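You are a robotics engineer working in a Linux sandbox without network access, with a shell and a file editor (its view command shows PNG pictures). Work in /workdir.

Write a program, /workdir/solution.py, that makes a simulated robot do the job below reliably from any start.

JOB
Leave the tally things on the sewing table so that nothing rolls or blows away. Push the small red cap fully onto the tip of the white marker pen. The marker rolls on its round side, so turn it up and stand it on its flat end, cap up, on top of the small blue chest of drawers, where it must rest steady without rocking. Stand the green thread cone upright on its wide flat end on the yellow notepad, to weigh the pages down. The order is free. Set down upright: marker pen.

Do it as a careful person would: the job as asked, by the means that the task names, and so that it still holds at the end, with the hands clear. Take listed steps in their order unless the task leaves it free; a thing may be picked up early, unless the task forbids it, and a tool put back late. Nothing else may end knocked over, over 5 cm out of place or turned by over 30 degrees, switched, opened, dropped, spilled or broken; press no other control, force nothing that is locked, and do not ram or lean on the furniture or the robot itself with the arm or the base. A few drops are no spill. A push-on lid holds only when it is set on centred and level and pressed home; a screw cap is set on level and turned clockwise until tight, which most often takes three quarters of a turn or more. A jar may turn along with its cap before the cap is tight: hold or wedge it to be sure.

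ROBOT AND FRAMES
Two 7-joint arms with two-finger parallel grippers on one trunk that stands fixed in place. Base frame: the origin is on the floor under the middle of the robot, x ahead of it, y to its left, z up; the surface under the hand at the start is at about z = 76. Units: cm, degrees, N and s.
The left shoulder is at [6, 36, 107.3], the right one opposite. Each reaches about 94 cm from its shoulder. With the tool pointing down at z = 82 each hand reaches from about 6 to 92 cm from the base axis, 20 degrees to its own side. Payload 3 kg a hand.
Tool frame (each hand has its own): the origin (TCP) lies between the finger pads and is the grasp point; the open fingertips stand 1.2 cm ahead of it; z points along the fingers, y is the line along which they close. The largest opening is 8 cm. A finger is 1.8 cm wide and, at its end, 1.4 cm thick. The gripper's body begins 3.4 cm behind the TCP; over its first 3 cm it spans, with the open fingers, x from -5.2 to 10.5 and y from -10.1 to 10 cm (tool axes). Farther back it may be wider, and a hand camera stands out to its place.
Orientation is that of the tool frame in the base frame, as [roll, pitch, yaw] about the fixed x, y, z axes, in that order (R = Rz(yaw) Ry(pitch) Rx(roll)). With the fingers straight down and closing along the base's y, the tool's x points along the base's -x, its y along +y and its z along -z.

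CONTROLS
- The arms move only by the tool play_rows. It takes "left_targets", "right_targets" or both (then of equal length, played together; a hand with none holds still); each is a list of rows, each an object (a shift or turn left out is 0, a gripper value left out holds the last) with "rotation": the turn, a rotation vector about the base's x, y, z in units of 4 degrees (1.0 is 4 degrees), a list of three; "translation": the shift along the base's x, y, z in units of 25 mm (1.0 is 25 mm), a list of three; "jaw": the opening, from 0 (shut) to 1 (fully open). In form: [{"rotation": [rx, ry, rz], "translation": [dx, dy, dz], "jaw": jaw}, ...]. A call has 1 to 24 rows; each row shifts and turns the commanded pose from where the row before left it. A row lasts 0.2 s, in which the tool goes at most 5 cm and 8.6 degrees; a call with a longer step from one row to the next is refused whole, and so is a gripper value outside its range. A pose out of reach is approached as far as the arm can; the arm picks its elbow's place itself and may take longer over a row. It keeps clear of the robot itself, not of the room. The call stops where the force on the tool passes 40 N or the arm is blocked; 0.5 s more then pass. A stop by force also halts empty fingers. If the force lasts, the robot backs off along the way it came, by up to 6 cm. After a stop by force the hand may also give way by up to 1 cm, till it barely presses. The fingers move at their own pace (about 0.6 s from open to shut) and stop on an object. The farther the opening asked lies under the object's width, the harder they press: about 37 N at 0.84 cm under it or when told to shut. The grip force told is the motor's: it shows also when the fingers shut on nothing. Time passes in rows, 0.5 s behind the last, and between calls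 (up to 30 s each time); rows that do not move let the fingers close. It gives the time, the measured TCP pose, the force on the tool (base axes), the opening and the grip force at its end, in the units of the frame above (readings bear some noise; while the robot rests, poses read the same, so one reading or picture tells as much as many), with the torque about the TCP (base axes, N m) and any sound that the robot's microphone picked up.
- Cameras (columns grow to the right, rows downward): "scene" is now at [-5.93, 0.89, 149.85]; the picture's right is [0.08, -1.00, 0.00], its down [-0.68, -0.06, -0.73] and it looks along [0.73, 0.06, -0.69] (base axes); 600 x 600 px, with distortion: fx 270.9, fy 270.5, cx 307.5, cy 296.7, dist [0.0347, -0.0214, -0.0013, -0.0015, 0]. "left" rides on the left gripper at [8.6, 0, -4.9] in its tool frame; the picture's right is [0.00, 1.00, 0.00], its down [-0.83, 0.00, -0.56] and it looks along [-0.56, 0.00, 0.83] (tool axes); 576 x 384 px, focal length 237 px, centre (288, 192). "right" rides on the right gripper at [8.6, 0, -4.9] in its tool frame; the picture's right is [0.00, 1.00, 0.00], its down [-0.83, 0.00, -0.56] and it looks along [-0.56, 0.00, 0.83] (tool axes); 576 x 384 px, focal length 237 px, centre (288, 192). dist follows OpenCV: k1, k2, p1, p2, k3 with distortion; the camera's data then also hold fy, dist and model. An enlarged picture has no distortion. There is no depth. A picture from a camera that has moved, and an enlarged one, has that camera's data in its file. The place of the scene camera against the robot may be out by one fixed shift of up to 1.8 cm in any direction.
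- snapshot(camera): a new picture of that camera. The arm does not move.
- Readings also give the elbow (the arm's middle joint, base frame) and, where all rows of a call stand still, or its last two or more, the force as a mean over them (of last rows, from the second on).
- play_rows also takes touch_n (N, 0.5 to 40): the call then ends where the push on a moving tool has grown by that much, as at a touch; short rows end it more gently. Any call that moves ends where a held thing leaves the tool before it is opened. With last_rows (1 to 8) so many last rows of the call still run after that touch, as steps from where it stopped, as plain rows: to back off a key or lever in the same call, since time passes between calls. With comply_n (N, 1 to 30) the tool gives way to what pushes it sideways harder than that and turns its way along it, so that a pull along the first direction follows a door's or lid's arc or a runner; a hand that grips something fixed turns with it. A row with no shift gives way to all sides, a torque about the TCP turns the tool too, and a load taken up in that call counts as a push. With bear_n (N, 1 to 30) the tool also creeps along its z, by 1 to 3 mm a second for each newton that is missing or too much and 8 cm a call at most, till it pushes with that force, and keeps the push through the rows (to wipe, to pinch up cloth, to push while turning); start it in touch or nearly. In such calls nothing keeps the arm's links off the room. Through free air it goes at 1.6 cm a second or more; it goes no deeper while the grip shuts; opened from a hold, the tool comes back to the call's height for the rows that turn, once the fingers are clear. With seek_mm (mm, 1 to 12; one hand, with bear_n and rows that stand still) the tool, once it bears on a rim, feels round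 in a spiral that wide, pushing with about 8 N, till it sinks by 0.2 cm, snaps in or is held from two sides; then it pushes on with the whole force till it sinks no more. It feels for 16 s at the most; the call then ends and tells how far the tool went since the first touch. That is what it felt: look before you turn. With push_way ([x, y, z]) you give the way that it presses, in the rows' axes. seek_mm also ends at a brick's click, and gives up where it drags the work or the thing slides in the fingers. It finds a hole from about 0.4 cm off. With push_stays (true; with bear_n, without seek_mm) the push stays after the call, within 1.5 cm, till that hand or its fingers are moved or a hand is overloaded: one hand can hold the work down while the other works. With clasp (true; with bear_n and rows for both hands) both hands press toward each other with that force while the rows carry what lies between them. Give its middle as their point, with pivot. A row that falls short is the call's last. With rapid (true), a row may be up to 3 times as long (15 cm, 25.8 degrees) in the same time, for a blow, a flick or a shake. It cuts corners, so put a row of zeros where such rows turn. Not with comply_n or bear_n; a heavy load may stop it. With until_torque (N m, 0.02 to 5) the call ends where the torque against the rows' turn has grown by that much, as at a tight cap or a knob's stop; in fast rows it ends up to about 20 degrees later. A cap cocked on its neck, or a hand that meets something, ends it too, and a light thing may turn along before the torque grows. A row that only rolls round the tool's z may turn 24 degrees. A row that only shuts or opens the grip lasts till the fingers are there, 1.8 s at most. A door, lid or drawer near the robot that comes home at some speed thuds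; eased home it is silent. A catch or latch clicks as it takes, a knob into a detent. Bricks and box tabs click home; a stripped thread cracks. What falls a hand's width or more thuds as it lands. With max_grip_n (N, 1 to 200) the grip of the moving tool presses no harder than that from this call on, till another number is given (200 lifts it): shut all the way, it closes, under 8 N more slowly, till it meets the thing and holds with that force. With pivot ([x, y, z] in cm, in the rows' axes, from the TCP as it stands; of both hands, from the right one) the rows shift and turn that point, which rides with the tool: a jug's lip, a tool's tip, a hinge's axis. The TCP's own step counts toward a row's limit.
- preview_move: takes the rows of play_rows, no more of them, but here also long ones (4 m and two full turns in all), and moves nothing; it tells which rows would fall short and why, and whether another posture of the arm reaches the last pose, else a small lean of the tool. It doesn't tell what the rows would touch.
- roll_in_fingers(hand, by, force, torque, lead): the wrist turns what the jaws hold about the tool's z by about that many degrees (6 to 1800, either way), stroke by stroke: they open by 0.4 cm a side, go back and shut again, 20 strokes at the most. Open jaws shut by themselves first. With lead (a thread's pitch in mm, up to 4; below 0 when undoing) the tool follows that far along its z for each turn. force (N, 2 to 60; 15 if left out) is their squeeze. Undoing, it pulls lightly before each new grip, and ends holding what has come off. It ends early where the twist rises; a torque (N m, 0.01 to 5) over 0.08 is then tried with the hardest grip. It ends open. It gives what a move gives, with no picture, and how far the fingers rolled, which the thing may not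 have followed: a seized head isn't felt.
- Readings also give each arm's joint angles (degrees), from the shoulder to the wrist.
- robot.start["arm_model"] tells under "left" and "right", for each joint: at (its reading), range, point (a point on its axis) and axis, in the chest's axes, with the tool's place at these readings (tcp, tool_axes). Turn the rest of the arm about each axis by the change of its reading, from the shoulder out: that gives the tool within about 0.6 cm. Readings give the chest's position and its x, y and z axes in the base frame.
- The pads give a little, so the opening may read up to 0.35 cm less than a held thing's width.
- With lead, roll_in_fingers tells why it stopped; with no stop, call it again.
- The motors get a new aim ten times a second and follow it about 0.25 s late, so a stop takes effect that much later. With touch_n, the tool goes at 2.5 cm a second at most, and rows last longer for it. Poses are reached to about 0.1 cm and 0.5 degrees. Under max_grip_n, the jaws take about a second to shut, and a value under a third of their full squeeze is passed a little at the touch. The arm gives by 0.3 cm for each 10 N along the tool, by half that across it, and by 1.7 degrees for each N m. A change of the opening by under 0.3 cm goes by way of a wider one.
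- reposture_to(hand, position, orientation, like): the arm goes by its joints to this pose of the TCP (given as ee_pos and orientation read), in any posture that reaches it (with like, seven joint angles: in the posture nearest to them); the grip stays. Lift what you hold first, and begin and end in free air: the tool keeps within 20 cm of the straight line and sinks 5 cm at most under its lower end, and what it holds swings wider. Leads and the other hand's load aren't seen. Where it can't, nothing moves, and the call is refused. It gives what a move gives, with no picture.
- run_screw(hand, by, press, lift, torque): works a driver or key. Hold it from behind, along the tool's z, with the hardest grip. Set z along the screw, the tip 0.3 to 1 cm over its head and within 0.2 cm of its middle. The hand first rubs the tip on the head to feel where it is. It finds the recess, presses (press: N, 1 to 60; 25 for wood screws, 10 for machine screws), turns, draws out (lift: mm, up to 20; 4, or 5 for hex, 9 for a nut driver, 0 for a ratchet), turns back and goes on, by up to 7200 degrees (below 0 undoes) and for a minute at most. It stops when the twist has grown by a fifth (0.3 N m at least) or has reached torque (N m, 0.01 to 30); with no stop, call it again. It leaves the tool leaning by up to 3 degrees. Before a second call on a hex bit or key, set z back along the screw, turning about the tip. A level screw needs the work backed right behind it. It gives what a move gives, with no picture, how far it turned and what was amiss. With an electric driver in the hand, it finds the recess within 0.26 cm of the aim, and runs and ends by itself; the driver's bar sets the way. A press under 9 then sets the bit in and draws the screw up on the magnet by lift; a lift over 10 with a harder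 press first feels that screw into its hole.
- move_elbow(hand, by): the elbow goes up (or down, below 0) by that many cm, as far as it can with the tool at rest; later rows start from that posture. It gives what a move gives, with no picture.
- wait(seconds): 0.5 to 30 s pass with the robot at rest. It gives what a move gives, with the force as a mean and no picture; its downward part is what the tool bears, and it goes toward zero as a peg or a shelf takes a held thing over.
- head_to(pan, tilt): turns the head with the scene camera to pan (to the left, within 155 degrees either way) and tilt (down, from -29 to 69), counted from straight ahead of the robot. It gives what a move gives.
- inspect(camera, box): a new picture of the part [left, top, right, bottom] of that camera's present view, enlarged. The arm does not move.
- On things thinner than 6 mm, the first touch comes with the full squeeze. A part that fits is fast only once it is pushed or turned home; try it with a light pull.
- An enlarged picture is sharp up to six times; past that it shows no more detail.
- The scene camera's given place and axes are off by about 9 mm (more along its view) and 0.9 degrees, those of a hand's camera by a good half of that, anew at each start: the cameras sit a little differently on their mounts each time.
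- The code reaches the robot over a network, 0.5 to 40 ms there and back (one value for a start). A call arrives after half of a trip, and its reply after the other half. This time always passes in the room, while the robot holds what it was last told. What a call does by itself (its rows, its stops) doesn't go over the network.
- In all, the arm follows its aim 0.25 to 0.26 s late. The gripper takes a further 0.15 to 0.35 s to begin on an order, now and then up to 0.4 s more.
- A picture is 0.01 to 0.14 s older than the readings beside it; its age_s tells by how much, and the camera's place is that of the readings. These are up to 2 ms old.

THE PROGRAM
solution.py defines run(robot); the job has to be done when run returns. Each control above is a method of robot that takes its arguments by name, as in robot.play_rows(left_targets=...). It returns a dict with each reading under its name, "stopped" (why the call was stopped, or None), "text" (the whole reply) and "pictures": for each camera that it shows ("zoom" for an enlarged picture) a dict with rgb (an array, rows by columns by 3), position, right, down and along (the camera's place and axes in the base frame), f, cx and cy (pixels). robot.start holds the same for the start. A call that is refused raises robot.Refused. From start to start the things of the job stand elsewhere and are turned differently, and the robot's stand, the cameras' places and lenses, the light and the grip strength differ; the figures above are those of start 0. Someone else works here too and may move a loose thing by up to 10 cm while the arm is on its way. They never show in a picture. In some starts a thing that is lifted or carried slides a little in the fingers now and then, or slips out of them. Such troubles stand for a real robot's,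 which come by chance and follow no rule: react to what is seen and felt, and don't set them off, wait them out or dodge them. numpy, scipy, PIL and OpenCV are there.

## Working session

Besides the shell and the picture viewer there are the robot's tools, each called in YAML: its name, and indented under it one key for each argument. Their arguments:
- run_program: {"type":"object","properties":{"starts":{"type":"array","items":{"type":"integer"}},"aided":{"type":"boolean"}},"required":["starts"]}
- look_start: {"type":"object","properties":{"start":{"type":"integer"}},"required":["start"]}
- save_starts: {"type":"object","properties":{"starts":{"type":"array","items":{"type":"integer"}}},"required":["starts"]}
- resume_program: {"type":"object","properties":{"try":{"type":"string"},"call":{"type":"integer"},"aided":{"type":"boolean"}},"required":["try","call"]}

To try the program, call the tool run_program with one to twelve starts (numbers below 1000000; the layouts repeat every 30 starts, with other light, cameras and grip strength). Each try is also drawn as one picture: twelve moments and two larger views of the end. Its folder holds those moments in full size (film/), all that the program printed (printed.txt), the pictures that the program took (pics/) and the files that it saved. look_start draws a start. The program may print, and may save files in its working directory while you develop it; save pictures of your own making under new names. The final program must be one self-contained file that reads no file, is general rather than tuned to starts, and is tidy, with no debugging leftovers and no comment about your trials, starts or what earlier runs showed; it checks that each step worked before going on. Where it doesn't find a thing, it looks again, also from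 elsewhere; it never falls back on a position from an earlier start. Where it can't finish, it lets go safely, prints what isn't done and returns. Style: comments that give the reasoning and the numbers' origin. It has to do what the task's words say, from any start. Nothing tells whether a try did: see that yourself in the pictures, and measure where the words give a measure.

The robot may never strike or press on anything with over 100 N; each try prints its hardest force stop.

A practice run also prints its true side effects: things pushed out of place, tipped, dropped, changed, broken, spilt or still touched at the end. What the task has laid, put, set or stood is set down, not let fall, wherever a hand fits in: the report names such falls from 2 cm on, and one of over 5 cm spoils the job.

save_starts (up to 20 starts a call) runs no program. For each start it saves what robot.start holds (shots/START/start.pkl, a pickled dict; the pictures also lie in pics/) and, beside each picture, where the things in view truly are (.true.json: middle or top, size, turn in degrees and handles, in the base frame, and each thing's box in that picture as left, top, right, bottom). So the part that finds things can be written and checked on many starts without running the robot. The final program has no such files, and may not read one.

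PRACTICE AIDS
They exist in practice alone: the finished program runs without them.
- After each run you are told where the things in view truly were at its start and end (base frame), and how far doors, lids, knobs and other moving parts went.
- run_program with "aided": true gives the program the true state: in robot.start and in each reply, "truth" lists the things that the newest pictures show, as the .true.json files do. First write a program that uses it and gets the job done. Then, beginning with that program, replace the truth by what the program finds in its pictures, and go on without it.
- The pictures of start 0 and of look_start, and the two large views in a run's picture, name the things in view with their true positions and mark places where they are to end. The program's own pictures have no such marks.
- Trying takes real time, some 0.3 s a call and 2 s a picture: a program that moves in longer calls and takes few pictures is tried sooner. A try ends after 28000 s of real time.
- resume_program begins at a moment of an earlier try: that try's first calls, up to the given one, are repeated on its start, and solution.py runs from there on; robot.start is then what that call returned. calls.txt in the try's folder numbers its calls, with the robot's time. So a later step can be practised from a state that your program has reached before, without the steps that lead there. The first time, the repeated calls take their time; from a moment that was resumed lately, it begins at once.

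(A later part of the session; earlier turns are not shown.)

```bash
cd /workdir && cat src/e_job.py
```

```text
# ---------------------------------------------------------------- the job

HOVER = 3.0     # a carried thing's height over its floor: clears the pad by about 2 cm
LEAN = 17.0     # of the cap as it meets the marker's neck
SPINS = range(0, 360, 15)
SLEWS = (0, -10, 10, -20, 20, -30, 30)      # at 30 degrees the open pads pass a marker by 0.6 cm


def righted(pose, place):
    """A nearly upright pose made quite upright by the least turn, with its foot at a place."""
    return shifted(swung(pose, UP, pose[:3, 3]), place - pose[:3, 3])


def approach(tool):
    """The poses of a pick: stand off, grip, lift."""
    return [backed_off(tool, 8), tool, shifted(tool, HOVER * UP)]


def placings(spots, grip):
    """Options for standing a held thing at some spots, turned any way: hover, set down, withdraw."""
    tools = [make_pose(spot, spin * UP) @ np.linalg.inv(grip) for spot in spots for spin in SPINS]
    return np.array([approach(tool)[::-1] for tool in tools]), np.zeros(len(tools))


class Job:
    """The steps of the job.  Each may be begun again after a setback, from the state it finds."""

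    def __init__(self, robot):
        self.robot, self.room = robot, Room(robot)
        self.arm = self.room.arms[0]    # the one at work
        self.cap_home = False
        self.taken = None               # the held thing's pose before it was lifted, and the tool's

    def use_arm(self, *shapes):
        """Chooses the arm that reaches some things best, and parks the other."""
        room = self.room
        room.find(*shapes)
        if not self.arm.load:
            self.arm = room.nearest_arm(*map(room.middle, shapes))
            room.park(room.arms[self.arm is room.arms[0]])
        return self.arm

    # ---- where things can go

    def placings_on(self, support, shape, grip):
        """Options for standing a held thing on the chest or the pad, the nearer its middle the better."""
        leeway = support.high[:2] - 5.5     # keeps even the cone's foot 2 cm from the edges
        offsets = np.array([(*(leeway * share * level(heading)[:2]), support.high[2])
                            for share, step in ((0, 360), (0.5, 45), (1, 45)) for heading in range(0, 360, step)])
        options, costs = placings(apply(self.room.poses[support], offsets), grip)
        costs += np.repeat(4 * np.linalg.norm(offsets[:, :2], axis=1), len(SPINS))
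        return options, costs + self.room.red_backdrop(shape, options[:, 0], options[:, 0] @ grip)

    def cappings(self, grip):
        """Options for putting the held cap on: stand off with the nib in view, hover, lean, push home."""
        marker = self.room.poses[MARKER]
        neck = apply(marker, NECK_TOP * UP)
        options, costs = placings([apply(marker, BARREL_TOP * UP)], grip)
        options = np.array([[away, shifted(home, 5 * UP), turned(shifted(home, 2.5 * UP), -LEAN * home[:3, 1], neck), home]
                            for _, home, away in options])
        return options, (costs + self.room.red_backdrop(MARKER, options[:, 0], [marker] * len(options))
                         + self.room.red_backdrop(CAP, options[:, 1], options[:, 1] @ grip))

    def spots_near(self, point):
        """The nearest places on the bare table, well within its edges, priced by their distance."""
        room = self.room
        spots = apply(room.table, list(itertools.product(range(9, 40, 4), range(-30, 31, 5), (0,))))
        spots = [spot for spot in spots if all(room.inset(spot, s) < -5 for s in (PAD, CHEST) if s in room.poses)]
        spots = np.array(sorted(spots, key=lambda spot: np.linalg.norm(spot - point))[:20])
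        return spots, np.linalg.norm(spots - point, axis=1)

    def stands_on(self, shape, support):
        pose = self.room.poses.get(shape)
        return pose is not None and stands(pose) and self.room.inset(pose[:3, 3], support) > shape.radius + 1

    # ---- taking hold

    def gripping(self, shape, pose, height, tilt):
        """The tool's pose for a grip on a thing at rest, with the pads side by side."""
        tool = pose @ tool_pose(height * UP, 0 if stands(pose) else heading_of(pose[2, :2]), tilt)
        # The fingertips stand up to 1.5 cm under the TCP, and must clear the floor.
        tool[2, 3] = max(tool[2, 3], (self.room.floor_under(shape, pose) or TABLE_Z) + 1.55)
        return tool

    def grasps(self, shape, height, tilt, slews=SLEWS):
        """Tool poses and prices for one grip: from all sides of a standing thing, and over a lying
        one slewed by some angles, which may keep the wide hand off the chest."""
        room, pose = self.room, self.room.poses[shape]
        tool = self.gripping(shape, pose, height, tilt)
        if tool[2, 2] > -0.1:
            return
        ends = apply(pose, np.outer((0, shape.length), UP))
        surroundings = room.rehearsals(self.arm, 0, touching=shape)[1]
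        for yaw in SPINS if stands(pose) else slews:
            about = turned(np.eye(4), yaw * UP, tool[:3, 3])
            if stands(pose):
                # A pad that meets the clip at a slant would spin the cap.
                to_clip = angle_between(abs((about @ tool)[:3, 1] @ pose[:3, :3]), (1, 0, 0))
                yield about @ tool, 10 * (shape is CAP and 10 < to_clip < 55)
            else:
                swing = (yaw + 45) % 90 - 45
                swung_ends = apply(turned(np.eye(4), swing * UP, tool[:3, 3]), ends)
                if swing == 0 or surroundings.distances(swung_ends).min() > 0.4:
                    yield about @ tool, abs(swing)

    def take(self, shape, grasps):
        """Grips a thing, once it is seen to keep still, at the best of some priced tool poses."""
        room, arm, planned = self.room, self.arm, self.room.poses[shape]
        tools, prices = zip(*grasps)
        tool = tools[room.go(arm, [approach(tool) for tool in tools], np.array(prices), shape)]
        room.confirm(arm, shape)
        self.robot.wait(seconds=1)
        room.confirm(arm, shape, 0.25)
        pose = room.poses[shape]
        if not stands(pose):
            tool = turned(tool, (heading_of(pose[:3, 2]) - heading_of(planned[:3, 2])) * UP, planned[:3, 3])
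        tool = shifted(tool, pose[:3, 3] - planned[:3, 3])
        arm.move(backed_off(tool, 7))
        if arm.feel(tool, 0.5, 4) and np.linalg.norm(arm.pose[:3, 3] - tool[:3, 3]) > 0.5:
            raise Setback(f"the fingers met something on their way to the {shape.name}")
        if stands(pose) and room.snapshot(arm.side).overlap(shape, pose, expected=True) < 0.45:
            raise Setback(f"the {shape.name} is not between the fingers")
        arm.set_opening(0)
        if arm.opening < shape.radius:
            arm.set_opening(loose(2 * shape.radius))
            raise Setback(f"the fingers missed the {shape.name}")
        # Flat pads swing a thing square to them, unless they hold it by its ends.
        grip = np.linalg.inv(arm.pose) @ room.poses.pop(shape)
        arm.load, arm.grip = shape, swung(grip, grip[:3, 2] * (1, 0, 1), np.zeros(3)) if abs(grip[1, 2]) < 0.9 else grip
        self.taken = arm.pose @ arm.grip, arm.pose

    def lift(self):
        self.arm.move(shifted(self.arm.pose, HOVER * UP), 0.5)

    def pick(self, shape, onward):
        """Lifts a thing by a grip that suits what is to follow; onward gives that grip's options."""
        room, arm = self.room, self.arm
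        arm.set_opening(loose(2 * shape.radius))
        grasps = []
        for height, tilt, price in shape.grips(room.poses[shape]):
            grip = np.linalg.inv(tool_pose(height * UP, 0, tilt))
            price += screen(*room.rehearsals(arm, arm.opening, shape, grip, MARKER), *onward(grip)).min()
            grasps += [(tool, price + extra) for tool, extra in self.grasps(shape, height, tilt)]
        try:
            self.take(shape, grasps)
        except NoWay:
            self.move_clear(shape)
            raise Setback(f"the {shape.name} lay awkwardly and had to be moved first") from None
        room.measure_load(arm, JUST_GRIPPED)
        self.lift()

    def move_clear(self, shape):
        """Takes a thing by any grip that there is room for, and lays it where there is more."""
        slews = SLEWS + tuple(slew + 180 for slew in SLEWS)
        grasps = []
        for tilt in range(-150, 46, 15):
            for offset in np.arange(0, shape.length / 2 - 1, 2.4):
                for height in {shape.length / 2 - offset, shape.length / 2 + offset}:
                    by_ends = (90, 270) if shape is CAP else ()
                    grasps += [(tool, 2 * offset + price) for tool, price in self.grasps(shape, height, tilt, slews + by_ends)]
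        self.arm.set_opening(FULL_OPENING)
        self.take(shape, grasps)
        self.lift()
        self.lay_down()

    # ---- letting go

    def let_go(self):
        """Opens the fingers and draws them back along their own line, past the thing."""
        arm = self.arm
        shape, arm.load = arm.load, None
        self.room.poses[shape] = arm.pose @ arm.grip
        arm.set_opening(loose(arm.opening))
        arm.move(backed_off(arm.pose, 8), 1.0)

    def lay_down(self):
        """Sets the held thing on the bare table as it was taken, where it is easy to take again."""
        room, arm, shape = self.room, self.arm, self.arm.load
        pose, tool = self.taken
        middle = apply(pose, shape.length / 2 * UP)
        middle[2] = room.floor_under(shape, pose) or TABLE_Z
        spots, costs = self.spots_near(middle)
        moves = [make_pose(spot, yaw * UP) @ make_pose(-middle) for spot in spots for yaw in range(0, 360, 30)]
        again = self.gripping(shape, pose, *shape.grips(pose)[0][:2])
        ease = screen(*room.rehearsals(arm, loose(2 * shape.radius)),
                      np.array([approach(move @ again) for move in moves]), np.repeat(costs, 12))
        move = moves[room.go(arm, [approach(move @ tool)[::-1] for move in moves], np.minimum(ease, 500))]
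        arm.feel(shifted(move @ tool, -0.4 * UP), 0.2, 2)
        self.let_go()
        room.expect(shape, arm.side, room.snapshot(arm.side))

    def set_down(self, support):
        """Stands the held thing on the chest or the pad, lowering it until it touches."""
        room, arm, shape = self.room, self.arm, self.arm.load
        room.measure_load(arm)
        options, costs = self.placings_on(support, shape, arm.grip)
        spot = (options[room.go(arm, options, costs), 1] @ arm.grip)[:3, 3]
        room.confirm(arm, support)
        for height in (HOVER, 1):
            room.measure_load(arm)
            upright = righted(arm.pose @ arm.grip, spot)
            arm.move(shifted(upright @ np.linalg.inv(arm.grip), height * UP), 1.0)
        touched = arm.feel(shifted(arm.pose, -2.2 * UP), 0.15, 2)
        if not touched or (arm.pose @ arm.grip)[2, 3] > spot[2] + 0.8:
            raise Setback(f"the {shape.name} did not touch down where it should")
        self.let_go()
        room.poses[shape] = righted(room.poses[shape], spot)
        room.expect(shape, arm.side, room.snapshot(arm.side))

    def stand_on(self, shape, support, landmark):
        """Stands a thing on the chest or the pad; the camera is first calibrated on a landmark."""
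        room, arm = self.room, self.use_arm(shape, support)
        if arm.load not in (None, shape):
            self.lay_down()
        if not arm.load:
            room.calibrate(arm, landmark)
            room.examine(arm, support)
            self.pick(shape, lambda grip: self.placings_on(support, shape, grip))
        self.set_down(support)
        if not self.stands_on(shape, support):
            raise Setback(f"the {shape.name} does not stand on the {support.name}")

    # ---- the cap

    def hook_cap(self):
        """Works the cap's mouth over the marker's neck; says if it is on.

        The bore is only 0.2 mm wider than the flat-topped neck, finer than the arm can aim.  So
        the cap comes down leaning, draws its low rim against the neck, which centres the two,
        and is then righted step by step while it sinks.
        """
        arm = self.arm
        neck = apply(self.room.poses[MARKER], NECK_TOP * UP)
        upright = righted(arm.pose @ arm.grip, neck)
        low_side = unit(np.cross(UP, arm.pose[:3, 1]))

        def tool(height, lean=0.0, offset=0.0):
            cap = turned(upright, lean * np.cross(UP, low_side), neck)
            return shifted(cap, height * UP + offset * low_side) @ np.linalg.inv(arm.grip)

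        def height():
            return (arm.pose @ arm.grip)[2, 3] - neck[2]

        arm.move(tool(1.4), 1.0)
        if arm.feel(tool(0.35), 0.15, 1.5):     # the nib, 0.9 cm long, should enter untouched
            return False
        arm.slide(tool(0.35, LEAN, 0.2), 1.5)
        arm.feel(tool(-0.3, LEAN, 0.2), 0.05, 1.5)
        rim = height()
        arm.slide(tool(rim + 0.08, LEAN, 0.2), 0.1)
        arm.slide(tool(rim + 0.08, LEAN, -0.22), 0.1)
        arm.feel(tool(rim - 0.4, LEAN, -0.22), 0.05, 1.5)
        for lean, offset in ((LEAN * 2 / 3, -0.22), (LEAN / 3, -0.17), (0, -0.08)):
            arm.slide(tool(height() + 0.03, lean, offset), 1.0)
            arm.feel(tool(height() - 0.3, lean, offset), 0.05, 1.5)
        arm.slide(tool(height()), 0.1)
        return arm.feel(tool(-3.0), 0.12, 4) and height() < -0.3

    def press_cap(self):
        """Pushes the cap home, where it snaps at about 12 N; says if that was heard."""
        for force in (18, 28, 32):
            self.arm.feel(shifted(self.arm.pose, -3.0 * UP), 0.15, force)
            if "snap" in "".join(self.arm.heard):
                return True
            self.arm.slide(shifted(self.arm.pose, 0.03 * force * UP), 0.3)    # the arm gives 0.03 cm a newton
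        return False

    def put_cap_on(self):
        """Pushes the cap onto the marker, which stands on the chest."""
        room, arm = self.room, self.use_arm(MARKER, CHEST)
        if not arm.load:
            room.calibrate(arm, CAP)
            room.examine(arm, CAP)
            self.pick(CAP, self.cappings)
        room.measure_load(arm)
        room.go(arm, *self.cappings(arm.grip), MARKER)
        for _ in range(3):
            room.confirm(arm, MARKER)
            away, hover = arm.pose, shifted(backed_off(arm.pose, -8), 5 * UP)
            arm.move(hover)
            room.measure_load(arm)
            arm.heard.clear()
            if self.hook_cap():
                break
            arm.slide(shifted(arm.pose, (hover[2, 3] - arm.pose[2, 3]) * UP), 0.5)
            arm.move(hover)
            arm.move(away)
        else:
            raise Setback("the cap does not go on")
        self.cap_home = self.press_cap()
        self.let_go()
        room.poses[PEN] = righted(room.poses.pop(CAP), room.poses.pop(MARKER)[:3, 3])
        room.things = [CHEST, PAD, CONE, PEN]
        room.expect(PEN, arm.side, room.snapshot(arm.side))

    # ---- the two halves of the job

    def ensure(self, shape, support, landmark):
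        """Stands a thing on its support, unless a fresh look shows that it is there."""
        self.room.find(shape, support, landmark)
        if self.stands_on(shape, support) and not self.arm.load:
            self.room.examine(self.use_arm(shape, support), shape)
        if not self.stands_on(shape, support):
            self.stand_on(shape, support, landmark)

    def weigh_down_pad(self):
        self.ensure(CONE, PAD, CONE)

    def cap_and_stand_marker(self):
        if PEN in self.room.things:
            self.ensure(PEN, CHEST, PEN)
        else:
            self.ensure(MARKER, CHEST, CAP)
            self.put_cap_on()

    def free_hand(self):
        """Lays down what is held; if there is no way to, lowers it where it is until it touches."""
        with contextlib.suppress(Setback):
            if self.arm.load:
                self.lay_down()
        with contextlib.suppress(Setback):
            if self.arm.load:
                self.arm.feel(shifted(self.arm.pose, (TABLE_Z - self.arm.pose[2, 3]) * UP), 0.3, 2)
                self.let_go()

    def persist(self, step):
        """Begins a step again after each setback, 15 times at the most; says if it was done."""
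        room, stuck = self.room, 0
        for attempt in range(15):
            room.restlessness = 3 * attempt
            try:
                step()
                return True
            except (Setback, self.robot.Refused) as setback:
                print(f"Trying again: {setback}")
                stuck = stuck + 1 if self.arm.load else 0
                if stuck > 2 or isinstance(setback, NoWay):
                    self.free_hand()
                if not self.arm.load:
                    room.withdraw(self.arm)
        self.free_hand()
        return False


def run(robot):
    job = Job(robot)
    steps = {"the cone on the notepad": job.weigh_down_pad, "the capped marker on the chest": job.cap_and_stand_marker}
    for _ in range(2):      # the second round looks whether both still hold, and mends what does not
        undone = [name for name, step in steps.items() if not job.persist(step)]
    with contextlib.suppress(Setback):
        job.room.park(job.arm)
    print("Not done: " + "; ".join(undone) if undone else "Done.")
```

```bash
cd /workdir && cat dev/trace.py dev/build.sh dev/sim.py dev/drops.py dev/ev.sh dev/tr.sh; ls; ls runs 2>/dev/null | tail -20
```

```text
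# ---- development tracing
import time as _time, builtins as _b
np.set_printoptions(precision=2, suppress=True, linewidth=200)
_INJECT = {}
_state = {"n": 0, "truth": {}, "t": 0, "f": None, "t0": _time.time()}
_N = {"chest": "small parts chest", "pad": "tally pad", "cone": "green thread cone", "cap": "marker cap", "marker": "marker pen", "capped marker": "marker pen"}
def _fmt(p): return f"{p[:3,3]} z{p[:3,2]} h{heading_of(p[:3,0]):.0f}"
def _wrap(cls, name, after):
    f = getattr(cls, name)
    def g(self, *a, **k):
        t = _time.time(); r = f(self, *a, **k); after(self, r, _time.time() - t, *a, **k); return r
    setattr(cls, name, g)
def _log(*a):
    if _state["f"]: _b.print(f"[{_state['n']} {_state['t']:.0f}s]", *a, file=_state["f"], flush=True)
def print(*a): _log("PRINT", *a)
def _tr(shape, pose):
    t = _state["truth"].get(_N[shape.name])
    if not t: return ""
    c = apply(pose, UP * (shape.length or shape.high[2]) / 2)
    return f"| err {c - t['centre']} true tilt {t.get('tilt')} yaw {t.get('yaw')}"
def _sight(s, r, dt, shape, name, wide):
    _log("sight", shape.name, name, None if r is None else f"{_fmt(s.poses[shape])} iou {r.overlap(shape, s.poses[shape]):.2f} seen {r.share_seen(shape, s.poses[shape]):.2f} {_tr(shape, s.poses[shape])}")
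_wrap(Room, "sight", _sight)
_wrap(Room, "go", lambda s, r, dt, arm, *a, **k: _log("go", arm.side, _fmt(arm.pose), np.round(arm.joints), f"{dt:.1f}s"))
_wrap(Room, "calibrate", lambda s, r, dt, arm, shape: _log("mount", s.cameras[arm.side].mount))
def _load(s, r, dt, arm, *a):
    p = arm.pose @ arm.grip; v = _state["view"]
    _log("load", arm.load.name, _fmt(arm.grip), "tilt", round(angle_between(p[:3, 2], UP), 1), "open", arm.opening, f"iou {v.overlap(arm.load, p, True):.2f}", _tr(arm.load, p))
_wrap(Room, "measure_load", _load)
_wrap(Room, "close_up", lambda s, r, dt, *a: _state.update(view=r))
def _feel(s, r, dt, goal, pace, force):
    if force == 1.5: _state["hook"].append(round(float((s.pose @ s.grip)[2, 3] - _state["job"].room.poses[MARKER][2, 3] - NECK_TOP), 2))
    elif force != 2.5: _log("feel", force, r, s.pose[:3, 3], "goal", goal[:3, 3])
_wrap(Arm, "feel", _feel)
def _hook(s, r, dt):
    _log("PRINT hook", r, _state["hook"]); _state["hook"] = []
_wrap(Job, "hook_cap", _hook)
_wrap(Job, "__init__", lambda s, r, dt, robot: _state.update(job=s, hook=[], drop=None, drops=0, rng=np.random.default_rng(int(abs(robot.start["pictures"]["left"]["rgb"].sum())))))
def _take(s, r, dt, shape, grasps):
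    _log("PRINT take", shape.name, s.arm.side, f"grip {180 - angle_between(s.arm.grip[:3, 2], UP):.0f}", "open", s.arm.opening)
    hit = _state["rng"].random() < _INJECT.get(shape.name, 0) and _state["drops"] < 4
    _state["drop"] = _state["rng"].uniform(4, 24 if shape is CONE else 36) if hit else None
_wrap(Job, "take", _take)
def _lost(s, r, dt, *a):
    if _state.pop("lost", None):
        T = np.linalg.inv(s.table)
        _log("PRINT landed", [(sh.name, np.round(apply(T, apply(p, sh.length / 2 * UP))).tolist(), "up" if stands(p) else round(heading_of(T[:3, :3] @ p[:3, 2]))) for sh, p in s.poses.items() if sh.name == _state["what"]], "chest", np.round(apply(T, s.poses[CHEST][:3, 3])[:2]))
_wrap(Room, "find", _lost)
class _Robot:
    def __init__(s, robot): s._r = robot; s.start = robot.start; s.Refused = robot.Refused; s.note(robot.start, "start")
    def note(s, r, name):
        for t in [t for t in r.get("truth") or [] if t["name"] in _N.values()]:
            old = _state["truth"].get(t["name"])
            held = [a.load.name for a in _state.get("arms", []) if a.load]
            if old and np.linalg.norm(np.subtract(old["centre"], t["centre"])) > 1.0 and t["name"] not in [_N[h] for h in held]:
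                _log("TRUTH moved", t["name"], old["centre"], t["centre"], old.get("yaw"), t.get("yaw"), t.get("tilt"), name)
            _state["truth"][t["name"]] = t
    def __getattr__(s, name):
        f = getattr(s._r, name)
        def g(**k):
            arm = _state["job"].arm if "job" in _state else None
            if name == "play_rows" and k.get("touch_n") == 2.5 and _state["drop"] is not None:
                key = f"{arm.side}_targets"; rows = k[key]; step = 2.5 * np.linalg.norm(rows[0]["translation"])
                if step * len(rows) < _state["drop"]: _state["drop"] -= step * len(rows)
                else:
                    n = max(1, int(_state["drop"] / step)); _state["drop"] = None; _state["drops"] += 1
                    f(**{key: rows[:n]}); f(**{key: [{"jaw": min(1, (arm.opening + 0.5) / 8)}]}); _state["n"] += 2
                    k = {key: [{"jaw": 0}]}; _log("PRINT injected drop")
            r = f(**k); _state["n"] += name != "preview_move"; _state["t"] = r.get("time", _state["t"]); s.note(r, name)
            if arm and arm.load and name == "play_rows" and r[f"{arm.side}_opening"] < arm.load.radius:
                _state.update(lost=True, what=arm.load.name)
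                _log("PRINT lost at", np.round(apply(np.linalg.inv(_state["job"].room.table), r[f"{arm.side}_ee_pos"])), "tilt", round(angle_between(Rotation.from_euler("xyz", r[f"{arm.side}_orientation"], degrees=True).apply(arm.grip[:3, 2]), UP)))
            for l in r.get("text", "").split("\n"):
                if l.startswith("heard"): _log(l)
            if r.get("stopped") and "as much as was asked" not in r["stopped"]: _log("STOP", r["stopped"])
            return r
        return g
_wrap(Room, "__init__", lambda s, r, dt, robot: _state.update(arms=s.arms))
_run = run
def run(robot):
    _state["f"] = open("trace.txt", "w")
    _run(_Robot(robot))
    _log("END real", round(_time.time() - _state["t0"]))
#!/bin/bash
cd /workdir; cat src/[a-e]_*.py > solution.py
[ "$1" != final ] && cat dev/trace.py >> solution.py
[ "$1" == inject ] && echo "_INJECT = $2" >> solution.py
python3 -c "import ast;ast.parse(open('solution.py').read())"
"""Kinematic harness: no pictures, perception = truth."""
import sys,json,pickle,time,os
exec(''.join(open(f'src/{f}').read() for f in sorted(os.listdir('src')) if f.endswith('.py')))
np.set_printoptions(precision=1,suppress=True,linewidth=200)
def truth(s):
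    th={}
    for c in ['scene','left','right']:
        for t in json.load(open(f'shots/{s}/pics/000_{c}.true.json'))['things']: th[t['name']]=t
    return th
def true_poses(n):
    th=truth(n); P={}
    for sh,nm in {CHEST:'small parts chest',PAD:'tally pad',CONE:'green thread cone',CAP:'marker cap'}.items():
        t=th[nm]; P[sh]=make_pose((*t['centre'][:2],76),(t['yaw']+90*(sh is CAP))*UP)
    t=th['marker pen']; P[MARKER]=lying(MARKER,t['centre'],t['yaw']+90)
    return P
def lying(sh,c,h,floor=76):
    p=sh.resting(floor,h,True); return shifted(p,(np.array([c[0],c[1],0])-apply(p,sh.length/2*UP))*(1,1,0))
class Rob:
    class Refused(Exception): pass
    def __init__(s,n): s.start=pickle.load(open(f'shots/{n}/start.pkl','rb'))
    def wait(s,**k): pass
    def head_to(s,**k): pass
class V:
    def overlap(s,*a,**k): return 1
    def share_seen(s,*a): return 1
S={'log':[],'carry':{}, 'room':None}
def slide(s,goal,pace,touch_n=None):
    sh,tu=(d[0] for d in differences(s.pose[None],goal[None])); n=int(max(np.linalg.norm(sh)/(0.2 if pace<0.4 else 1.5),np.linalg.norm(tu)/0.06))+1; st=s.pose
    s.stopped=None
    for k in range(1,n+1):
        aim=st.copy(); aim[:3,3]+=sh*k/n; aim[:3,:3]=Rotation.from_rotvec(tu*k/n).as_matrix()@st[:3,:3]
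        j,ok=s.solve(s.joints[None],aim[None],3); s.joints=j[0]; s.pose=s.links(j)[0,7]
        if s.load:
            p=s.pose@s.grip; m=apply(p,s.load.length/2*UP); S['carry'].setdefault(s.load.name,[]).append(apply(np.linalg.inv(S['room'].table),m))
            fl=S['room'].floor_under(s.load,p) or 0
            if touch_n==2 and m[2]-(s.load.length/2 if stands(p) else s.load.radius*.8)<fl: s.stopped='touch'; return True
    return False
Arm.slide=slide
def set_opening(s,o):
    s.opening=o if o else (5.1 if S['target'] is CONE else 1.8)
Arm.set_opening=set_opening
Room.snapshot=lambda s,*a:V()
def sight(s,shape,*a):
    if shape in S['P']: s.poses[shape]=S['P'].pop(shape)
    return V() if shape in s.poses else None
Room.sight=sight
Room.measure_load=lambda s,*a:None
def calibrate(s,arm,shape):
    if s.cameras[arm.side].landmark is None:
        for closer,swing,tilt in ((-3,-40,15),(0,0,45),(-3,40,15),(4,0,0)): s.examine(arm,shape,closer,swing=swing,tilt=tilt)
    s.cameras[arm.side].landmark=shape
Room.calibrate=calibrate
_take=Job.take
def take(s,shape,*a):
    S['target']=shape; _take(s,shape,*a); S['log'].append(f"{shape.name[:4]}@{180-angle_between(s.arm.grip[:3,2],UP):.0f}")
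Job.take=take
def hook(s):
    s.arm.slide(righted(s.arm.pose@s.arm.grip,apply(s.room.poses[MARKER],BARREL_TOP*UP))@np.linalg.inv(s.arm.grip),1); return True
Job.hook_cap=hook; Job.press_cap=lambda s:True
_ft=find_table
def new_job(n):
    global find_table
    f=f'/tmp/table{n}.npy'
    find_table=(lambda *a:np.load(f)) if os.path.exists(f) else _ft
    job=Job(Rob(n)); np.save(f,job.room.table); S.update(P=true_poses(n),log=[],carry={},room=job.room); return job
def print(*a,**k):
    import builtins
    if a and str(a[0]).startswith('Trying'): S['log'].append(a[0][14:])
    else: builtins.print(*a,**k,flush=True)
def stats():
    out=[]
    for k,p in S['carry'].items():
        p=np.array(p); out.append(f"{k[:4]} len {np.linalg.norm(np.diff(p,axis=0),axis=1).sum():.0f} top {p[:,2].max():.0f} edge {np.minimum(p[:,0],40-abs(p[:,1])).min():.0f}")
    return ' | '.join(out)
if __name__=='__main__':
    for n in map(int,sys.argv[1:]):
        t=time.time(); job=new_job(n); ok=[job.persist(s) for s in (job.weigh_down_pad,job.cap_and_stand_marker)]
        print(n,ok,S['log'][:7],stats(),f'{time.time()-t:.0f}s')
exec(open('dev/why.py').read().split("if __name__=='__main__':\n  ims")[0])
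what={'m':MARKER,'c':CAP,'k':CONE}[sys.argv[1]]; rng=np.random.default_rng(int(sys.argv[2])); res=[]
for it in range(int(sys.argv[3])):
    n=int(rng.integers(30)); job=new_job(n); room=job.room; P=S['P']; room.find()
    sup=PAD if what is CONE else CHEST
    while True:
        a=rng.random(); c=(1-a)*apply(room.poses[what],what.length/2*UP)+a*room.poses[sup][:3,3]+rng.normal(0,6,3)
        p=lying(what,c,rng.uniform(0,360)); ends=apply(p,np.outer(np.linspace(0,what.length,5),UP))
        ins=[room.inset(e,CHEST) for e in ends]; t=apply(np.linalg.inv(room.table),ends)
        if ins[2]>1: p=shifted(p,12.2*UP)
        elif max(ins)>-what.radius: continue
        elif room.inset(ends[2],PAD)>0: p=shifted(p,.8*UP)
        if t[2,0]<1 or abs(t[2,1])>39: continue
        ends=apply(p,np.outer(np.linspace(0,what.length,5),UP))
        d=room.rehearsals(room.arms[0],0,touching=what)[1].distances(ends)
        if (d[:,1:8]<what.radius-1.5).any() or (d[:,-5]<what.radius*.6).any(): continue
        break
    room.poses[what]=p
    if what is CAP: room.poses[MARKER]=make_pose(room.poses[CHEST][:3,3]+12.2*UP)
    im=draw(room); t0=time.time(); ok=False
    for k in range(4):
        try: (job.weigh_down_pad if what is CONE else job.put_cap_on if what is CAP else lambda:job.ensure(MARKER,CHEST,CAP))(); ok=True; break
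        except Setback as e:
            S['log'].append(str(e)[-22:]); room.restlessness=3*k+3
            if isinstance(e,NoWay): job.free_hand()
            room.withdraw(job.arm)
    res.append((ok,len(S['log'])))
    if not ok or len(S['log'])>3:
        print(it,n,ok,S['log'][:6],f'{time.time()-t0:.0f}s'); cv2.putText(im,f'{it} L{n} {ok}',(10,30),0,1,(0,0,0),2); cv2.imwrite(f'/tmp/drop_{sys.argv[1]}{it:02d}.png',im)
print(sys.argv[1],'ok',sum(o for o,_ in res),'direct',sum(o and l==1 for o,l in res),'of',len(res))
#!/bin/bash
# short event list of the runs from a number on
cd /workdir/runs; for d in $(ls -d */ | awk -F_ -v a=$1 -v b=${2:-9999} '$1>=a && $1<=b'); do echo "== $d"; grep -E "PRINT|TRUTH|STOP|END" $d/trace.txt | grep -v "held thing left" | sed -E 's/ +/ /g; s/\[ /[/g; s/ \]/]/g; s/PRINT //; s/Trying again: /! /; s/\.0\b//g' | cut -c1-${W:-150}; done
#!/bin/bash
# trace of one run between two call numbers
awk -v a=$2 -v b=$3 '{n=substr($1,2)+0} n>=a && n<=b' /workdir/runs/$1/trace.txt | sed -E 's/ +/ /g; s/\[ /[/g; s/ \]/]/g' | cut -c1-${W:-190}
dev
pics
runs
shots
solution.py
src
src_v1
start0
summ.py
009_start0
010_start0
011_start0
012_start0
013_start0
014_start0
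015_start0
016_start1
016_start2
016_start3
016_start4
016_start5
016_start6
017_start6
018_start1
018_start14
018_start2
018_start3
018_start5
018_start6
```

```bash
cd /workdir && dev/build.sh && ls /tmp/drop_*
```

```text
/tmp/drop_c05.png
/tmp/drop_c06.png
/tmp/drop_c09.png
/tmp/drop_c10.png
/tmp/drop_c13.png
/tmp/drop_c14.png
/tmp/drop_c16.png
/tmp/drop_c26.png
/tmp/drop_c29.png
/tmp/drop_c31.png
/tmp/drop_c32.png
/tmp/drop_c34.png
/tmp/drop_c35.png
/tmp/drop_m03.png
/tmp/drop_m14.png
/tmp/drop_m19.png
/tmp/drop_m23.png
/tmp/drop_m30.png
/tmp/drop_m39.png
```

run_program:
  starts: [5,14,7,8,11,19,22,26]
  aided: true

```text
start 5: the program ran to its end; ended at 188 s after 150 calls; force stops 0; side effects: none; picture: runs/019_start5/film.png
truly, at the start (base frame, cm): marker pen middle [61.8, 25.9, 76.9], turned 124.0 degrees; small parts chest middle [70.5, 8.1, 82.1], turned -1.0 degrees; green thread cone middle [60.0, -22.6, 82.0], turned -90.0 degrees; tally pad middle [85.7, -32.7, 76.4], turned 71.0 degrees; marker cap middle [58.0, 14.8, 78.3], turned -180.0 degrees; red thread cone middle [73.5, -9.0, 89.0], turned -180.0 degrees; handwheel middle [88.3, 14.5, 96.2], turned to 0.0 degrees (shut 0.0, open 360.0); bobbin winder latch middle [93.3, 11.9, 102.0], turned to -35.0 degrees (shut -35.0, open 10.0); stitch length dial middle [96.5, 20.7, 92.8], turned to -15.0 degrees (shut -105.0, open 105.0); reverse lever middle [96.2, 21.1, 86.8], turned to -0.0 degrees (shut 0.0, open 25.0)
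truly, at the end (base frame, cm): marker pen middle [70.3, 8.2, 94.3], turned -90.0 degrees; small parts chest middle [70.5, 8.1, 82.1], turned -1.0 degrees; green thread cone middle [87.0, -33.1, 82.8], turned -119.0 degrees; tally pad middle [85.7, -32.7, 76.4], turned 71.0 degrees
truly, parts that move: handwheel turns from 0 (shut) to 360 (open) degrees: 0 at the start, 0 to 0 on the way, 0 at the end; bobbin winder latch turns from -35 (shut) to 10 (open) degrees: -35 at the start, -35 to -35 on the way, -35 at the end; stitch length dial turns from -105 (shut) to 105 (open) degrees: -15 at the start, -15 to -15 on the way, -15 at the end; reverse lever turns from 0 (shut) to 25 (open) degrees: -0 at the start, -0 to -0 on the way, -0 at the end; upper parts drawer slides from 0 (shut) to 110 (open) mm: 0 at the start, 0 to 0 on the way, 0 at the end; bobbin winder spindle turns from 0 (shut) to 360 (open) degrees: 0 at the start, 0 to 0 on the way, 0 at the end; speed dial turns from -90 (shut) to 90 (open) degrees: 0 at the start, 0 to 0 on the way, 0 at the end; needle lamp switch turns from -40 (shut) to 40 (open) degrees: -40 at the start, -40 to -40 on the way, -40 at the end

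start 14: the program ran to its end; ended at 258 s after 211 calls; force stops 1, the hardest at 40 N; side effects: none; picture: runs/019_start14/film.png
truly, at the start (base frame, cm): marker pen middle [18.3, 69.1, 76.9], turned 169.0 degrees; small parts chest middle [38.7, 61.9, 82.1], turned -128.0 degrees; green thread cone middle [58.3, 23.3, 82.0], turned -122.0 degrees; tally pad middle [76.5, 42.9, 76.4], turned -21.0 degrees; marker cap middle [23.5, 58.6, 78.3], turned -135.0 degrees; handwheel middle [45.1, 79.7, 96.2], turned to 0.0 degrees (shut 0.0, open 360.0); upper parts drawer middle [38.2, 61.3, 83.7], slid to 0.0 (shut 0.0, open 11.0); stitch length dial middle [46.6, 89.9, 92.8], turned to -15.0 degrees (shut -105.0, open 105.0); power switch middle [23.8, 87.2, 68.2], turned to 40.0 degrees (shut -40.0, open 40.0)
truly, at the end (base frame, cm): marker pen middle [38.1, 63.6, 94.3], turned -30.0 degrees; small parts chest middle [38.8, 62.1, 82.1], turned -129.0 degrees; green thread cone middle [77.1, 41.9, 82.8], turned -141.0 degrees; tally pad middle [76.5, 42.9, 76.4], turned -21.0 degrees; marker cap middle [38.3, 63.5, 99.3], turned -109.0 degrees; red thread cone middle [51.3, 52.7, 89.0], turned -135.0 degrees; upper parts drawer middle [38.3, 61.5, 83.7], slid to 0.0 (shut 0.0, open 11.0); lower parts drawer middle [38.3, 61.5, 77.9], slid to 0.0 (shut 0.0, open 11.0); handwheel middle [45.1, 79.7, 96.2], turned to 0.0 degrees (shut 0.0, open 360.0)
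truly, parts that move: handwheel turns from 0 (shut) to 360 (open) degrees: 0 at the start, 0 to 0 on the way, 0 at the end; upper parts drawer slides from 0 (shut) to 110 (open) mm: 0 at the start, 0 to 0 on the way, 0 at the end; stitch length dial turns from -105 (shut) to 105 (open) degrees: -15 at the start, -15 to -15 on the way, -15 at the end; power switch turns from -40 (shut) to 40 (open) degrees: 40 at the start, 40 to 40 on the way, 40 at the end; lower parts drawer slides from 0 (shut) to 110 (open) mm: 0 at the start, 0 to 0 on the way, 0 at the end; reverse lever turns from 0 (shut) to 25 (open) degrees: -0 at the start, -0 to -0 on the way, -0 at the end; speed dial turns from -90 (shut) to 90 (open) degrees: 0 at the start, 0 to 0 on the way, 0 at the end; needle lamp switch turns from -40 (shut) to 40 (open) degrees: -40 at the start, -40 to -40 on the way, -40 at the end

start 7: the program ran to its end; ended at 185 s after 149 calls; force stops 0; side effects: none; picture: runs/019_start7/film.png
truly, at the start (base frame, cm): marker pen middle [61.8, 25.9, 76.9], turned 124.0 degrees; small parts chest middle [80.4, 26.8, 82.1], turned -19.0 degrees; green thread cone middle [55.3, -21.8, 82.0], turned -85.0 degrees; tally pad middle [77.4, -36.1, 76.4], turned 98.0 degrees; red thread cone middle [73.5, -9.0, 89.0], turned -180.0 degrees; handwheel middle [88.3, 14.5, 96.2], turned to 0.0 degrees (shut 0.0, open 360.0); speed dial middle [93.9, 18.6, 103.7], turned to 0.0 degrees (shut -90.0, open 90.0); bobbin winder latch middle [93.3, 11.9, 102.0], turned to -35.0 degrees (shut -35.0, open 10.0); marker cap middle [58.0, 14.8, 78.3], turned -180.0 degrees; bobbin winder spindle middle [96.5, 12.4, 101.4], turned to 0.0 degrees (shut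 0.0, open 360.0); stitch length dial middle [96.5, 20.7, 92.8], turned to -15.0 degrees (shut -105.0, open 105.0); reverse lever middle [96.2, 21.1, 86.8], turned to -0.0 degrees (shut 0.0, open 25.0)
truly, at the end (base frame, cm): marker pen middle [80.9, 25.3, 94.3], turned -131.0 degrees; small parts chest middle [80.4, 26.8, 82.1], turned -19.0 degrees; green thread cone middle [78.9, -35.8, 82.8], turned -25.0 degrees; tally pad middle [77.4, -36.1, 76.4], turned 98.0 degrees
truly, parts that move: handwheel turns from 0 (shut) to 360 (open) degrees: 0 at the start, 0 to 0 on the way, 0 at the end; speed dial turns from -90 (shut) to 90 (open) degrees: 0 at the start, 0 to 0 on the way, 0 at the end; bobbin winder latch turns from -35 (shut) to 10 (open) degrees: -35 at the start, -35 to -35 on the way, -35 at the end; bobbin winder spindle turns from 0 (shut) to 360 (open) degrees: 0 at the start, 0 to 0 on the way, 0 at the end; stitch length dial turns from -105 (shut) to 105 (open) degrees: -15 at the start, -15 to -15 on the way, -15 at the end; reverse lever turns from 0 (shut) to 25 (open) degrees: -0 at the start, -0 to -0 on the way, -0 at the end; upper parts drawer slides from 0 (shut) to 110 (open) mm: 0 at the start, 0 to 0 on the way, 0 at the end; lower parts drawer slides from 0 (shut) to 110 (open) mm: 0 at the start, 0 to 0 on the way, 0 at the end

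start 8: the program ran to its end; ended at 200 s after 172 calls; force stops 0; side effects: none; picture: runs/019_start8/film.png
truly, at the start (base frame, cm): marker pen middle [61.9, 30.9, 76.9], turned 124.0 degrees; small parts chest middle [75.6, 13.1, 82.1], turned -67.0 degrees; green thread cone middle [58.7, -22.5, 82.0], turned 165.0 degrees; tally pad middle [78.3, -21.9, 76.4], turned 174.0 degrees; red thread cone middle [73.5, -4.0, 89.0], turned 180.0 degrees; marker cap middle [58.0, 19.8, 78.3], turned 180.0 degrees; upper parts drawer middle [75.9, 12.4, 83.7], slid to 0.0 (shut 0.0, open 11.0); handwheel middle [88.3, 19.5, 96.2], turned to 0.0 degrees (shut 0.0, open 360.0); lower parts drawer middle [75.9, 12.4, 77.9], slid to 0.0 (shut 0.0, open 11.0)
truly, at the end (base frame, cm): marker pen middle [76.7, 12.9, 94.3], turned -82.0 degrees; small parts chest middle [75.6, 13.1, 82.1], turned -67.0 degrees; green thread cone middle [78.6, -20.9, 82.8], turned -155.0 degrees; tally pad middle [78.3, -21.9, 76.4], turned 174.0 degrees
truly, parts that move: upper parts drawer slides from 0 (shut) to 110 (open) mm: 0 at the start, 0 to 0 on the way, 0 at the end; handwheel turns from 0 (shut) to 360 (open) degrees: 0 at the start, 0 to 0 on the way, 0 at the end; lower parts drawer slides from 0 (shut) to 110 (open) mm: 0 at the start, 0 to 0 on the way, 0 at the end; stitch length dial turns from -105 (shut) to 105 (open) degrees: -15 at the start, -15 to -15 on the way, -15 at the end; reverse lever turns from 0 (shut) to 25 (open) degrees: -0 at the start, -0 to -0 on the way, -0 at the end; bobbin winder latch turns from -35 (shut) to 10 (open) degrees: -35 at the start, -35 to -35 on the way, -35 at the end; bobbin winder spindle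 turns from 0 (shut) to 360 (open) degrees: 0 at the start, 0 to 0 on the way, 0 at the end; needle lamp switch turns from -40 (shut) to 40 (open) degrees: -40 at the start, -40 to -40 on the way, -40 at the end

start 11: the program ran to its end; ended at 206 s after 166 calls; force stops 0; side effects: none; picture: runs/019_start11/film.png
truly, at the start (base frame, cm): marker pen middle [61.9, 35.9, 76.9], turned 124.0 degrees; small parts chest middle [74.0, 19.0, 82.1], turned 180.0 degrees; green thread cone middle [55.8, -31.6, 82.0], turned -108.0 degrees; tally pad middle [86.9, -19.5, 76.4], turned -79.0 degrees; marker cap middle [58.0, 24.8, 78.3], turned 180.0 degrees; upper parts drawer middle [73.3, 19.0, 83.7], slid to 0.0 (shut 0.0, open 11.0); lower parts drawer middle [73.3, 19.0, 77.9], slid to 0.0 (shut 0.0, open 11.0); handwheel middle [88.3, 24.5, 96.2], turned to 0.0 degrees (shut 0.0, open 360.0); red thread cone middle [73.5, 1.0, 89.0], turned 180.0 degrees; bobbin winder latch middle [93.3, 21.9, 102.0], turned to -35.0 degrees (shut -35.0, open 10.0); stitch length dial middle [96.5, 30.6, 92.8], turned to -15.0 degrees (shut -105.0, open 105.0); reverse lever middle [96.3, 31.0, 86.8], turned to -0.0 degrees (shut 0.0, open 25.0)
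truly, at the end (base frame, cm): marker pen middle [74.1, 19.1, 94.3], turned -109.0 degrees; small parts chest middle [74.0, 19.0, 82.1], turned 180.0 degrees; green thread cone middle [85.8, -18.4, 82.8], turned -104.0 degrees; tally pad middle [86.9, -19.5, 76.4], turned -79.0 degrees
truly, parts that move: upper parts drawer slides from 0 (shut) to 110 (open) mm: 0 at the start, 0 to 0 on the way, 0 at the end; lower parts drawer slides from 0 (shut) to 110 (open) mm: 0 at the start, 0 to 0 on the way, 0 at the end; handwheel turns from 0 (shut) to 360 (open) degrees: 0 at the start, 0 to 0 on the way, 0 at the end; bobbin winder latch turns from -35 (shut) to 10 (open) degrees: -35 at the start, -35 to -35 on the way, -35 at the end; stitch length dial turns from -105 (shut) to 105 (open) degrees: -15 at the start, -15 to -15 on the way, -15 at the end; reverse lever turns from 0 (shut) to 25 (open) degrees: -0 at the start, -0 to -0 on the way, -0 at the end; bobbin winder spindle turns from 0 (shut) to 360 (open) degrees: 0 at the start, 0 to 0 on the way, 0 at the end; speed dial turns from -90 (shut) to 90 (open) degrees: 0 at the start, 0 to 0 on the way, 0 at the end

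start 19: the program ran to its end; ended at 183 s after 149 calls; force stops 0; side effects: none; picture: runs/019_start19/film.png
truly, at the start (base frame, cm): marker pen middle [61.8, 25.9, 76.9], turned 124.0 degrees; small parts chest middle [71.9, 7.6, 82.1], turned -105.0 degrees; green thread cone middle [56.6, -20.9, 82.0], turned -180.0 degrees; tally pad middle [78.5, -31.8, 76.4], turned -160.0 degrees; marker cap middle [58.0, 14.8, 78.3], turned -180.0 degrees; red thread cone middle [73.5, -9.0, 89.0], turned -180.0 degrees; upper parts drawer middle [71.7, 6.9, 83.7], slid to 0.0 (shut 0.0, open 11.0); lower parts drawer middle [71.7, 6.9, 77.9], slid to 0.0 (shut 0.0, open 11.0); handwheel middle [88.3, 14.5, 96.2], turned to 0.0 degrees (shut 0.0, open 360.0)
truly, at the end (base frame, cm): marker pen middle [70.9, 8.7, 94.3], turned -89.0 degrees; small parts chest middle [71.9, 7.6, 82.1], turned -106.0 degrees; green thread cone middle [78.2, -30.7, 82.8], turned 129.0 degrees; tally pad middle [78.5, -31.8, 76.4], turned -160.0 degrees
truly, parts that move: upper parts drawer slides from 0 (shut) to 110 (open) mm: 0 at the start, 0 to 0 on the way, 0 at the end; lower parts drawer slides from 0 (shut) to 110 (open) mm: 0 at the start, 0 to 0 on the way, 0 at the end; handwheel turns from 0 (shut) to 360 (open) degrees: 0 at the start, 0 to 0 on the way, 0 at the end; stitch length dial turns from -105 (shut) to 105 (open) degrees: -15 at the start, -15 to -15 on the way, -15 at the end; reverse lever turns from 0 (shut) to 25 (open) degrees: -0 at the start, -0 to -0 on the way, -0 at the end; bobbin winder latch turns from -35 (shut) to 10 (open) degrees: -35 at the start, -35 to -35 on the way, -35 at the end; bobbin winder spindle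 turns from 0 (shut) to 360 (open) degrees: 0 at the start, 0 to 0 on the way, 0 at the end; speed dial turns from -90 (shut) to 90 (open) degrees: 0 at the start, 0 to 0 on the way, 0 at the end

start 22: the program ran to its end; ended at 547 s after 322 calls; force stops 0; side effects: none; picture: runs/019_start22/film.png
truly, at the start (base frame, cm): marker pen middle [61.9, 30.9, 76.9], turned 124.0 degrees; small parts chest middle [71.1, 12.9, 82.1], turned 165.0 degrees; green thread cone middle [57.4, -26.6, 82.0], turned 175.0 degrees; tally pad middle [96.3, -30.5, 76.4], turned 89.0 degrees; marker cap middle [58.0, 19.8, 78.3], turned 180.0 degrees; upper parts drawer middle [70.4, 13.1, 83.7], slid to 0.0 (shut 0.0, open 11.0); red thread cone middle [73.5, -4.0, 89.0], turned 180.0 degrees; handwheel middle [88.3, 19.5, 96.2], turned to 0.0 degrees (shut 0.0, open 360.0); lower parts drawer middle [70.4, 13.1, 77.9], slid to 0.0 (shut 0.0, open 11.0); bobbin winder latch middle [93.3, 16.9, 102.0], turned to -35.0 degrees (shut -35.0, open 10.0); stitch length dial middle [96.5, 25.6, 92.8], turned to -15.0 degrees (shut -105.0, open 105.0); reverse lever middle [96.3, 26.0, 86.8], turned to -0.0 degrees (shut 0.0, open 25.0)
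truly, at the end (base frame, cm): marker pen middle [70.3, 12.9, 94.3], turned 52.0 degrees; small parts chest middle [71.1, 12.9, 82.1], turned 165.0 degrees; green thread cone middle [95.8, -33.6, 82.8], turned -166.0 degrees; tally pad middle [96.3, -30.5, 76.4], turned 89.0 degrees
truly, parts that move: upper parts drawer slides from 0 (shut) to 110 (open) mm: 0 at the start, 0 to 0 on the way, 0 at the end; handwheel turns from 0 (shut) to 360 (open) degrees: 0 at the start, 0 to 0 on the way, 0 at the end; lower parts drawer slides from 0 (shut) to 110 (open) mm: 0 at the start, 0 to 0 on the way, 0 at the end; bobbin winder latch turns from -35 (shut) to 10 (open) degrees: -35 at the start, -35 to -35 on the way, -35 at the end; stitch length dial turns from -105 (shut) to 105 (open) degrees: -15 at the start, -15 to -15 on the way, -15 at the end; reverse lever turns from 0 (shut) to 25 (open) degrees: -0 at the start, -0 to -0 on the way, -0 at the end; speed dial turns from -90 (shut) to 90 (open) degrees: 0 at the start, 0 to 0 on the way, 0 at the end; needle lamp switch turns from -40 (shut) to 40 (open) degrees: -40 at the start, -40 to -40 on the way, -40 at the end

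start 26: the program ran to its end; ended at 186 s after 149 calls; force stops 0; side effects: none; picture: runs/019_start26/film.png
truly, at the start (base frame, cm): marker pen middle [66.8, 35.9, 76.9], turned 124.0 degrees; small parts chest middle [83.5, 15.7, 82.1], turned 98.0 degrees; green thread cone middle [61.6, -9.2, 82.0], turned 38.0 degrees; tally pad middle [82.2, -23.4, 76.4], turned -174.0 degrees; red thread cone middle [78.5, 1.0, 89.0], turned -180.0 degrees; marker cap middle [63.0, 24.8, 78.3], turned -180.0 degrees; handwheel middle [93.3, 24.5, 96.2], turned to 0.0 degrees (shut 0.0, open 360.0); upper parts drawer middle [83.4, 16.4, 83.7], slid to 0.0 (shut 0.0, open 11.0); bobbin winder latch middle [98.3, 21.9, 102.0], turned to -35.0 degrees (shut -35.0, open 10.0); lower parts drawer middle [83.4, 16.4, 77.9], slid to 0.0 (shut 0.0, open 11.0)
truly, at the end (base frame, cm): marker pen middle [81.1, 16.7, 94.3], turned -91.0 degrees; small parts chest middle [83.5, 15.7, 82.1], turned 98.0 degrees; green thread cone middle [82.4, -22.3, 82.8], turned 59.0 degrees; tally pad middle [82.2, -23.4, 76.4], turned -174.0 degrees
truly, parts that move: handwheel turns from 0 (shut) to 360 (open) degrees: 0 at the start, 0 to 0 on the way, 0 at the end; upper parts drawer slides from 0 (shut) to 110 (open) mm: 0 at the start, 0 to 0 on the way, 0 at the end; bobbin winder latch turns from -35 (shut) to 10 (open) degrees: -35 at the start, -35 to -35 on the way, -35 at the end; lower parts drawer slides from 0 (shut) to 110 (open) mm: 0 at the start, 0 to 0 on the way, 0 at the end; stitch length dial turns from -105 (shut) to 105 (open) degrees: -15 at the start, -15 to -15 on the way, -15 at the end; reverse lever turns from 0 (shut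) to 25 (open) degrees: -0 at the start, -0 to -0 on the way, -0 at the end; needle lamp switch turns from -40 (shut) to 40 (open) degrees: -40 at the start, -40 to -40 on the way, -40 at the end; speed dial turns from -90 (shut) to 90 (open) degrees: 0 at the start, 0 to 0 on the way, 0 at the end
```

```bash
cd /workdir && dev/ev.sh 19; cat runs/019_start14/printed.txt | head -30
```

```text
== 019_start11/
[34 30s] take cone right grip 10 open 5.29
[39 39s] ! the right arm was stopped: stopped in row 3 (right hand): the force on the tool changed by as much as was asked; the commanded pose now lie
[57 59s] TRUTH moved green thread cone [85.5, -19.3, 83.2] [85.8, -18.4, 82.8] -106 -104 0 play_rows
[88 90s] take marker left grip 78 open 1.67
[126 139s] take cap left grip 20 open 2.1
[152 183s] hook True [0.36, -0.04, -0.14, -0.23, -0.36, -0.67]
[166 206s] Done.
[166 206s] END real 275
== 019_start14/
[43 41s] take cone left grip 28 open 5.19
[58 63s] ! the left arm finds no free way
[88 97s] ! the marker is not where it was
[103 117s] ! the marker is not where it was
[125 143s] STOP stopped in row 15 (left hand): the force on the tool passed its limit at 40 N (the readings are from after the stop); the commanded po
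[126 144s] take marker left grip 78 open 1.67
[162 189s] take cap left grip 32 open 1.68
[168 197s] ! the left arm was stopped: stopped in row 4 (left hand): the force on the tool changed by as much as was asked; the commanded pose now lie
[171 200s] ! the left arm was stopped: stopped in row 1 (left hand): the force on the tool changed by as much as was asked; the commanded pose now lie
[194 238s] hook True [0.57, -0.04, 0.15, -0.17, -0.49, -0.69]
[211 258s] Done.
[211 258s] END real 346
== 019_start19/
[35 27s] take cone right grip 10 open 5.18
[75 74s] take marker left grip 78 open 1.6
[108 116s] take cap left grip 20 open 2.07
[135 160s] hook True [0.39, -0.01, -0.1, -0.23, -0.4, -0.74]
[149 183s] Done.
[149 183s] END real 229
== 019_start22/
[35 31s] take cone right grip 45 open 4.95
[40 50s] ! the pad is not where it was
[79 90s] take marker left grip 88 open 1.65
[87 105s] ! the chest is not where it was
[91 107s] ! the chest is not where it was
[95 108s] ! the chest is not where it was
[121 165s] take marker left grip 78 open 1.63
[129 184s] ! the chest is not where it was
[153 237s] take marker left grip 78 open 1.61
[161 260s] ! the chest is not where it was
[185 308s] take marker left grip 78 open 1.59
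[193 326s] ! the chest is not where it was
[217 371s] take marker left grip 78 open 1.64
[225 388s] ! the chest is not where it was
[249 435s] take marker left grip 78 open 1.65
[282 479s] take cap left grip 20 open 2.07
[308 523s] hook True [0.36, -0.13, -0.11, -0.29, -0.53, -0.81]
[322 547s] Done.
[322 547s] END real 656
== 019_start26/
[34 28s] take cone right grip 10 open 4.93
[74 76s] take marker left grip 78 open 1.61
[108 116s] take cap left grip 20 open 2.11
[135 161s] hook True [0.25, -0.14, -0.11, -0.26, -0.43, -0.63]
[149 186s] Done.
[149 186s] END real 225
== 019_start5/
[36 30s] take cone right grip 10 open 5.23
[76 80s] take marker left grip 88 open 1.65
[109 121s] take cap left grip 32 open 2.1
[136 164s] hook True [0.38, -0.05, -0.16, -0.29, -0.51, -0.73]
[150 188s] Done.
[150 188s] END real 249
== 019_start7/
[35 27s] take cone right grip 10 open 5.32
[75 76s] take marker left grip 78 open 1.6
[109 117s] take cap left grip 20 open 2.09
[135 162s] hook True [0.36, -0.04, -0.13, -0.25, -0.44, -0.71]
[149 185s] Done.
[149 185s] END real 244
== 019_start8/
[24 16s] ! the views of the cone disagree
[52 42s] take cone right grip 10 open 5.02
[96 87s] take marker left grip 78 open 1.63
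[131 129s] take cap left grip 20 open 2.08
[158 176s] hook True [0.33, -0.17, -0.24, -0.31, -0.36, -0.63]
[160 180s] TRUTH moved marker cap [75.6, 12.8, 99.4] [77.1, 12.6, 99.4] 177 177 2 play_rows
[172 200s] Done.
[172 200s] END real 258
```

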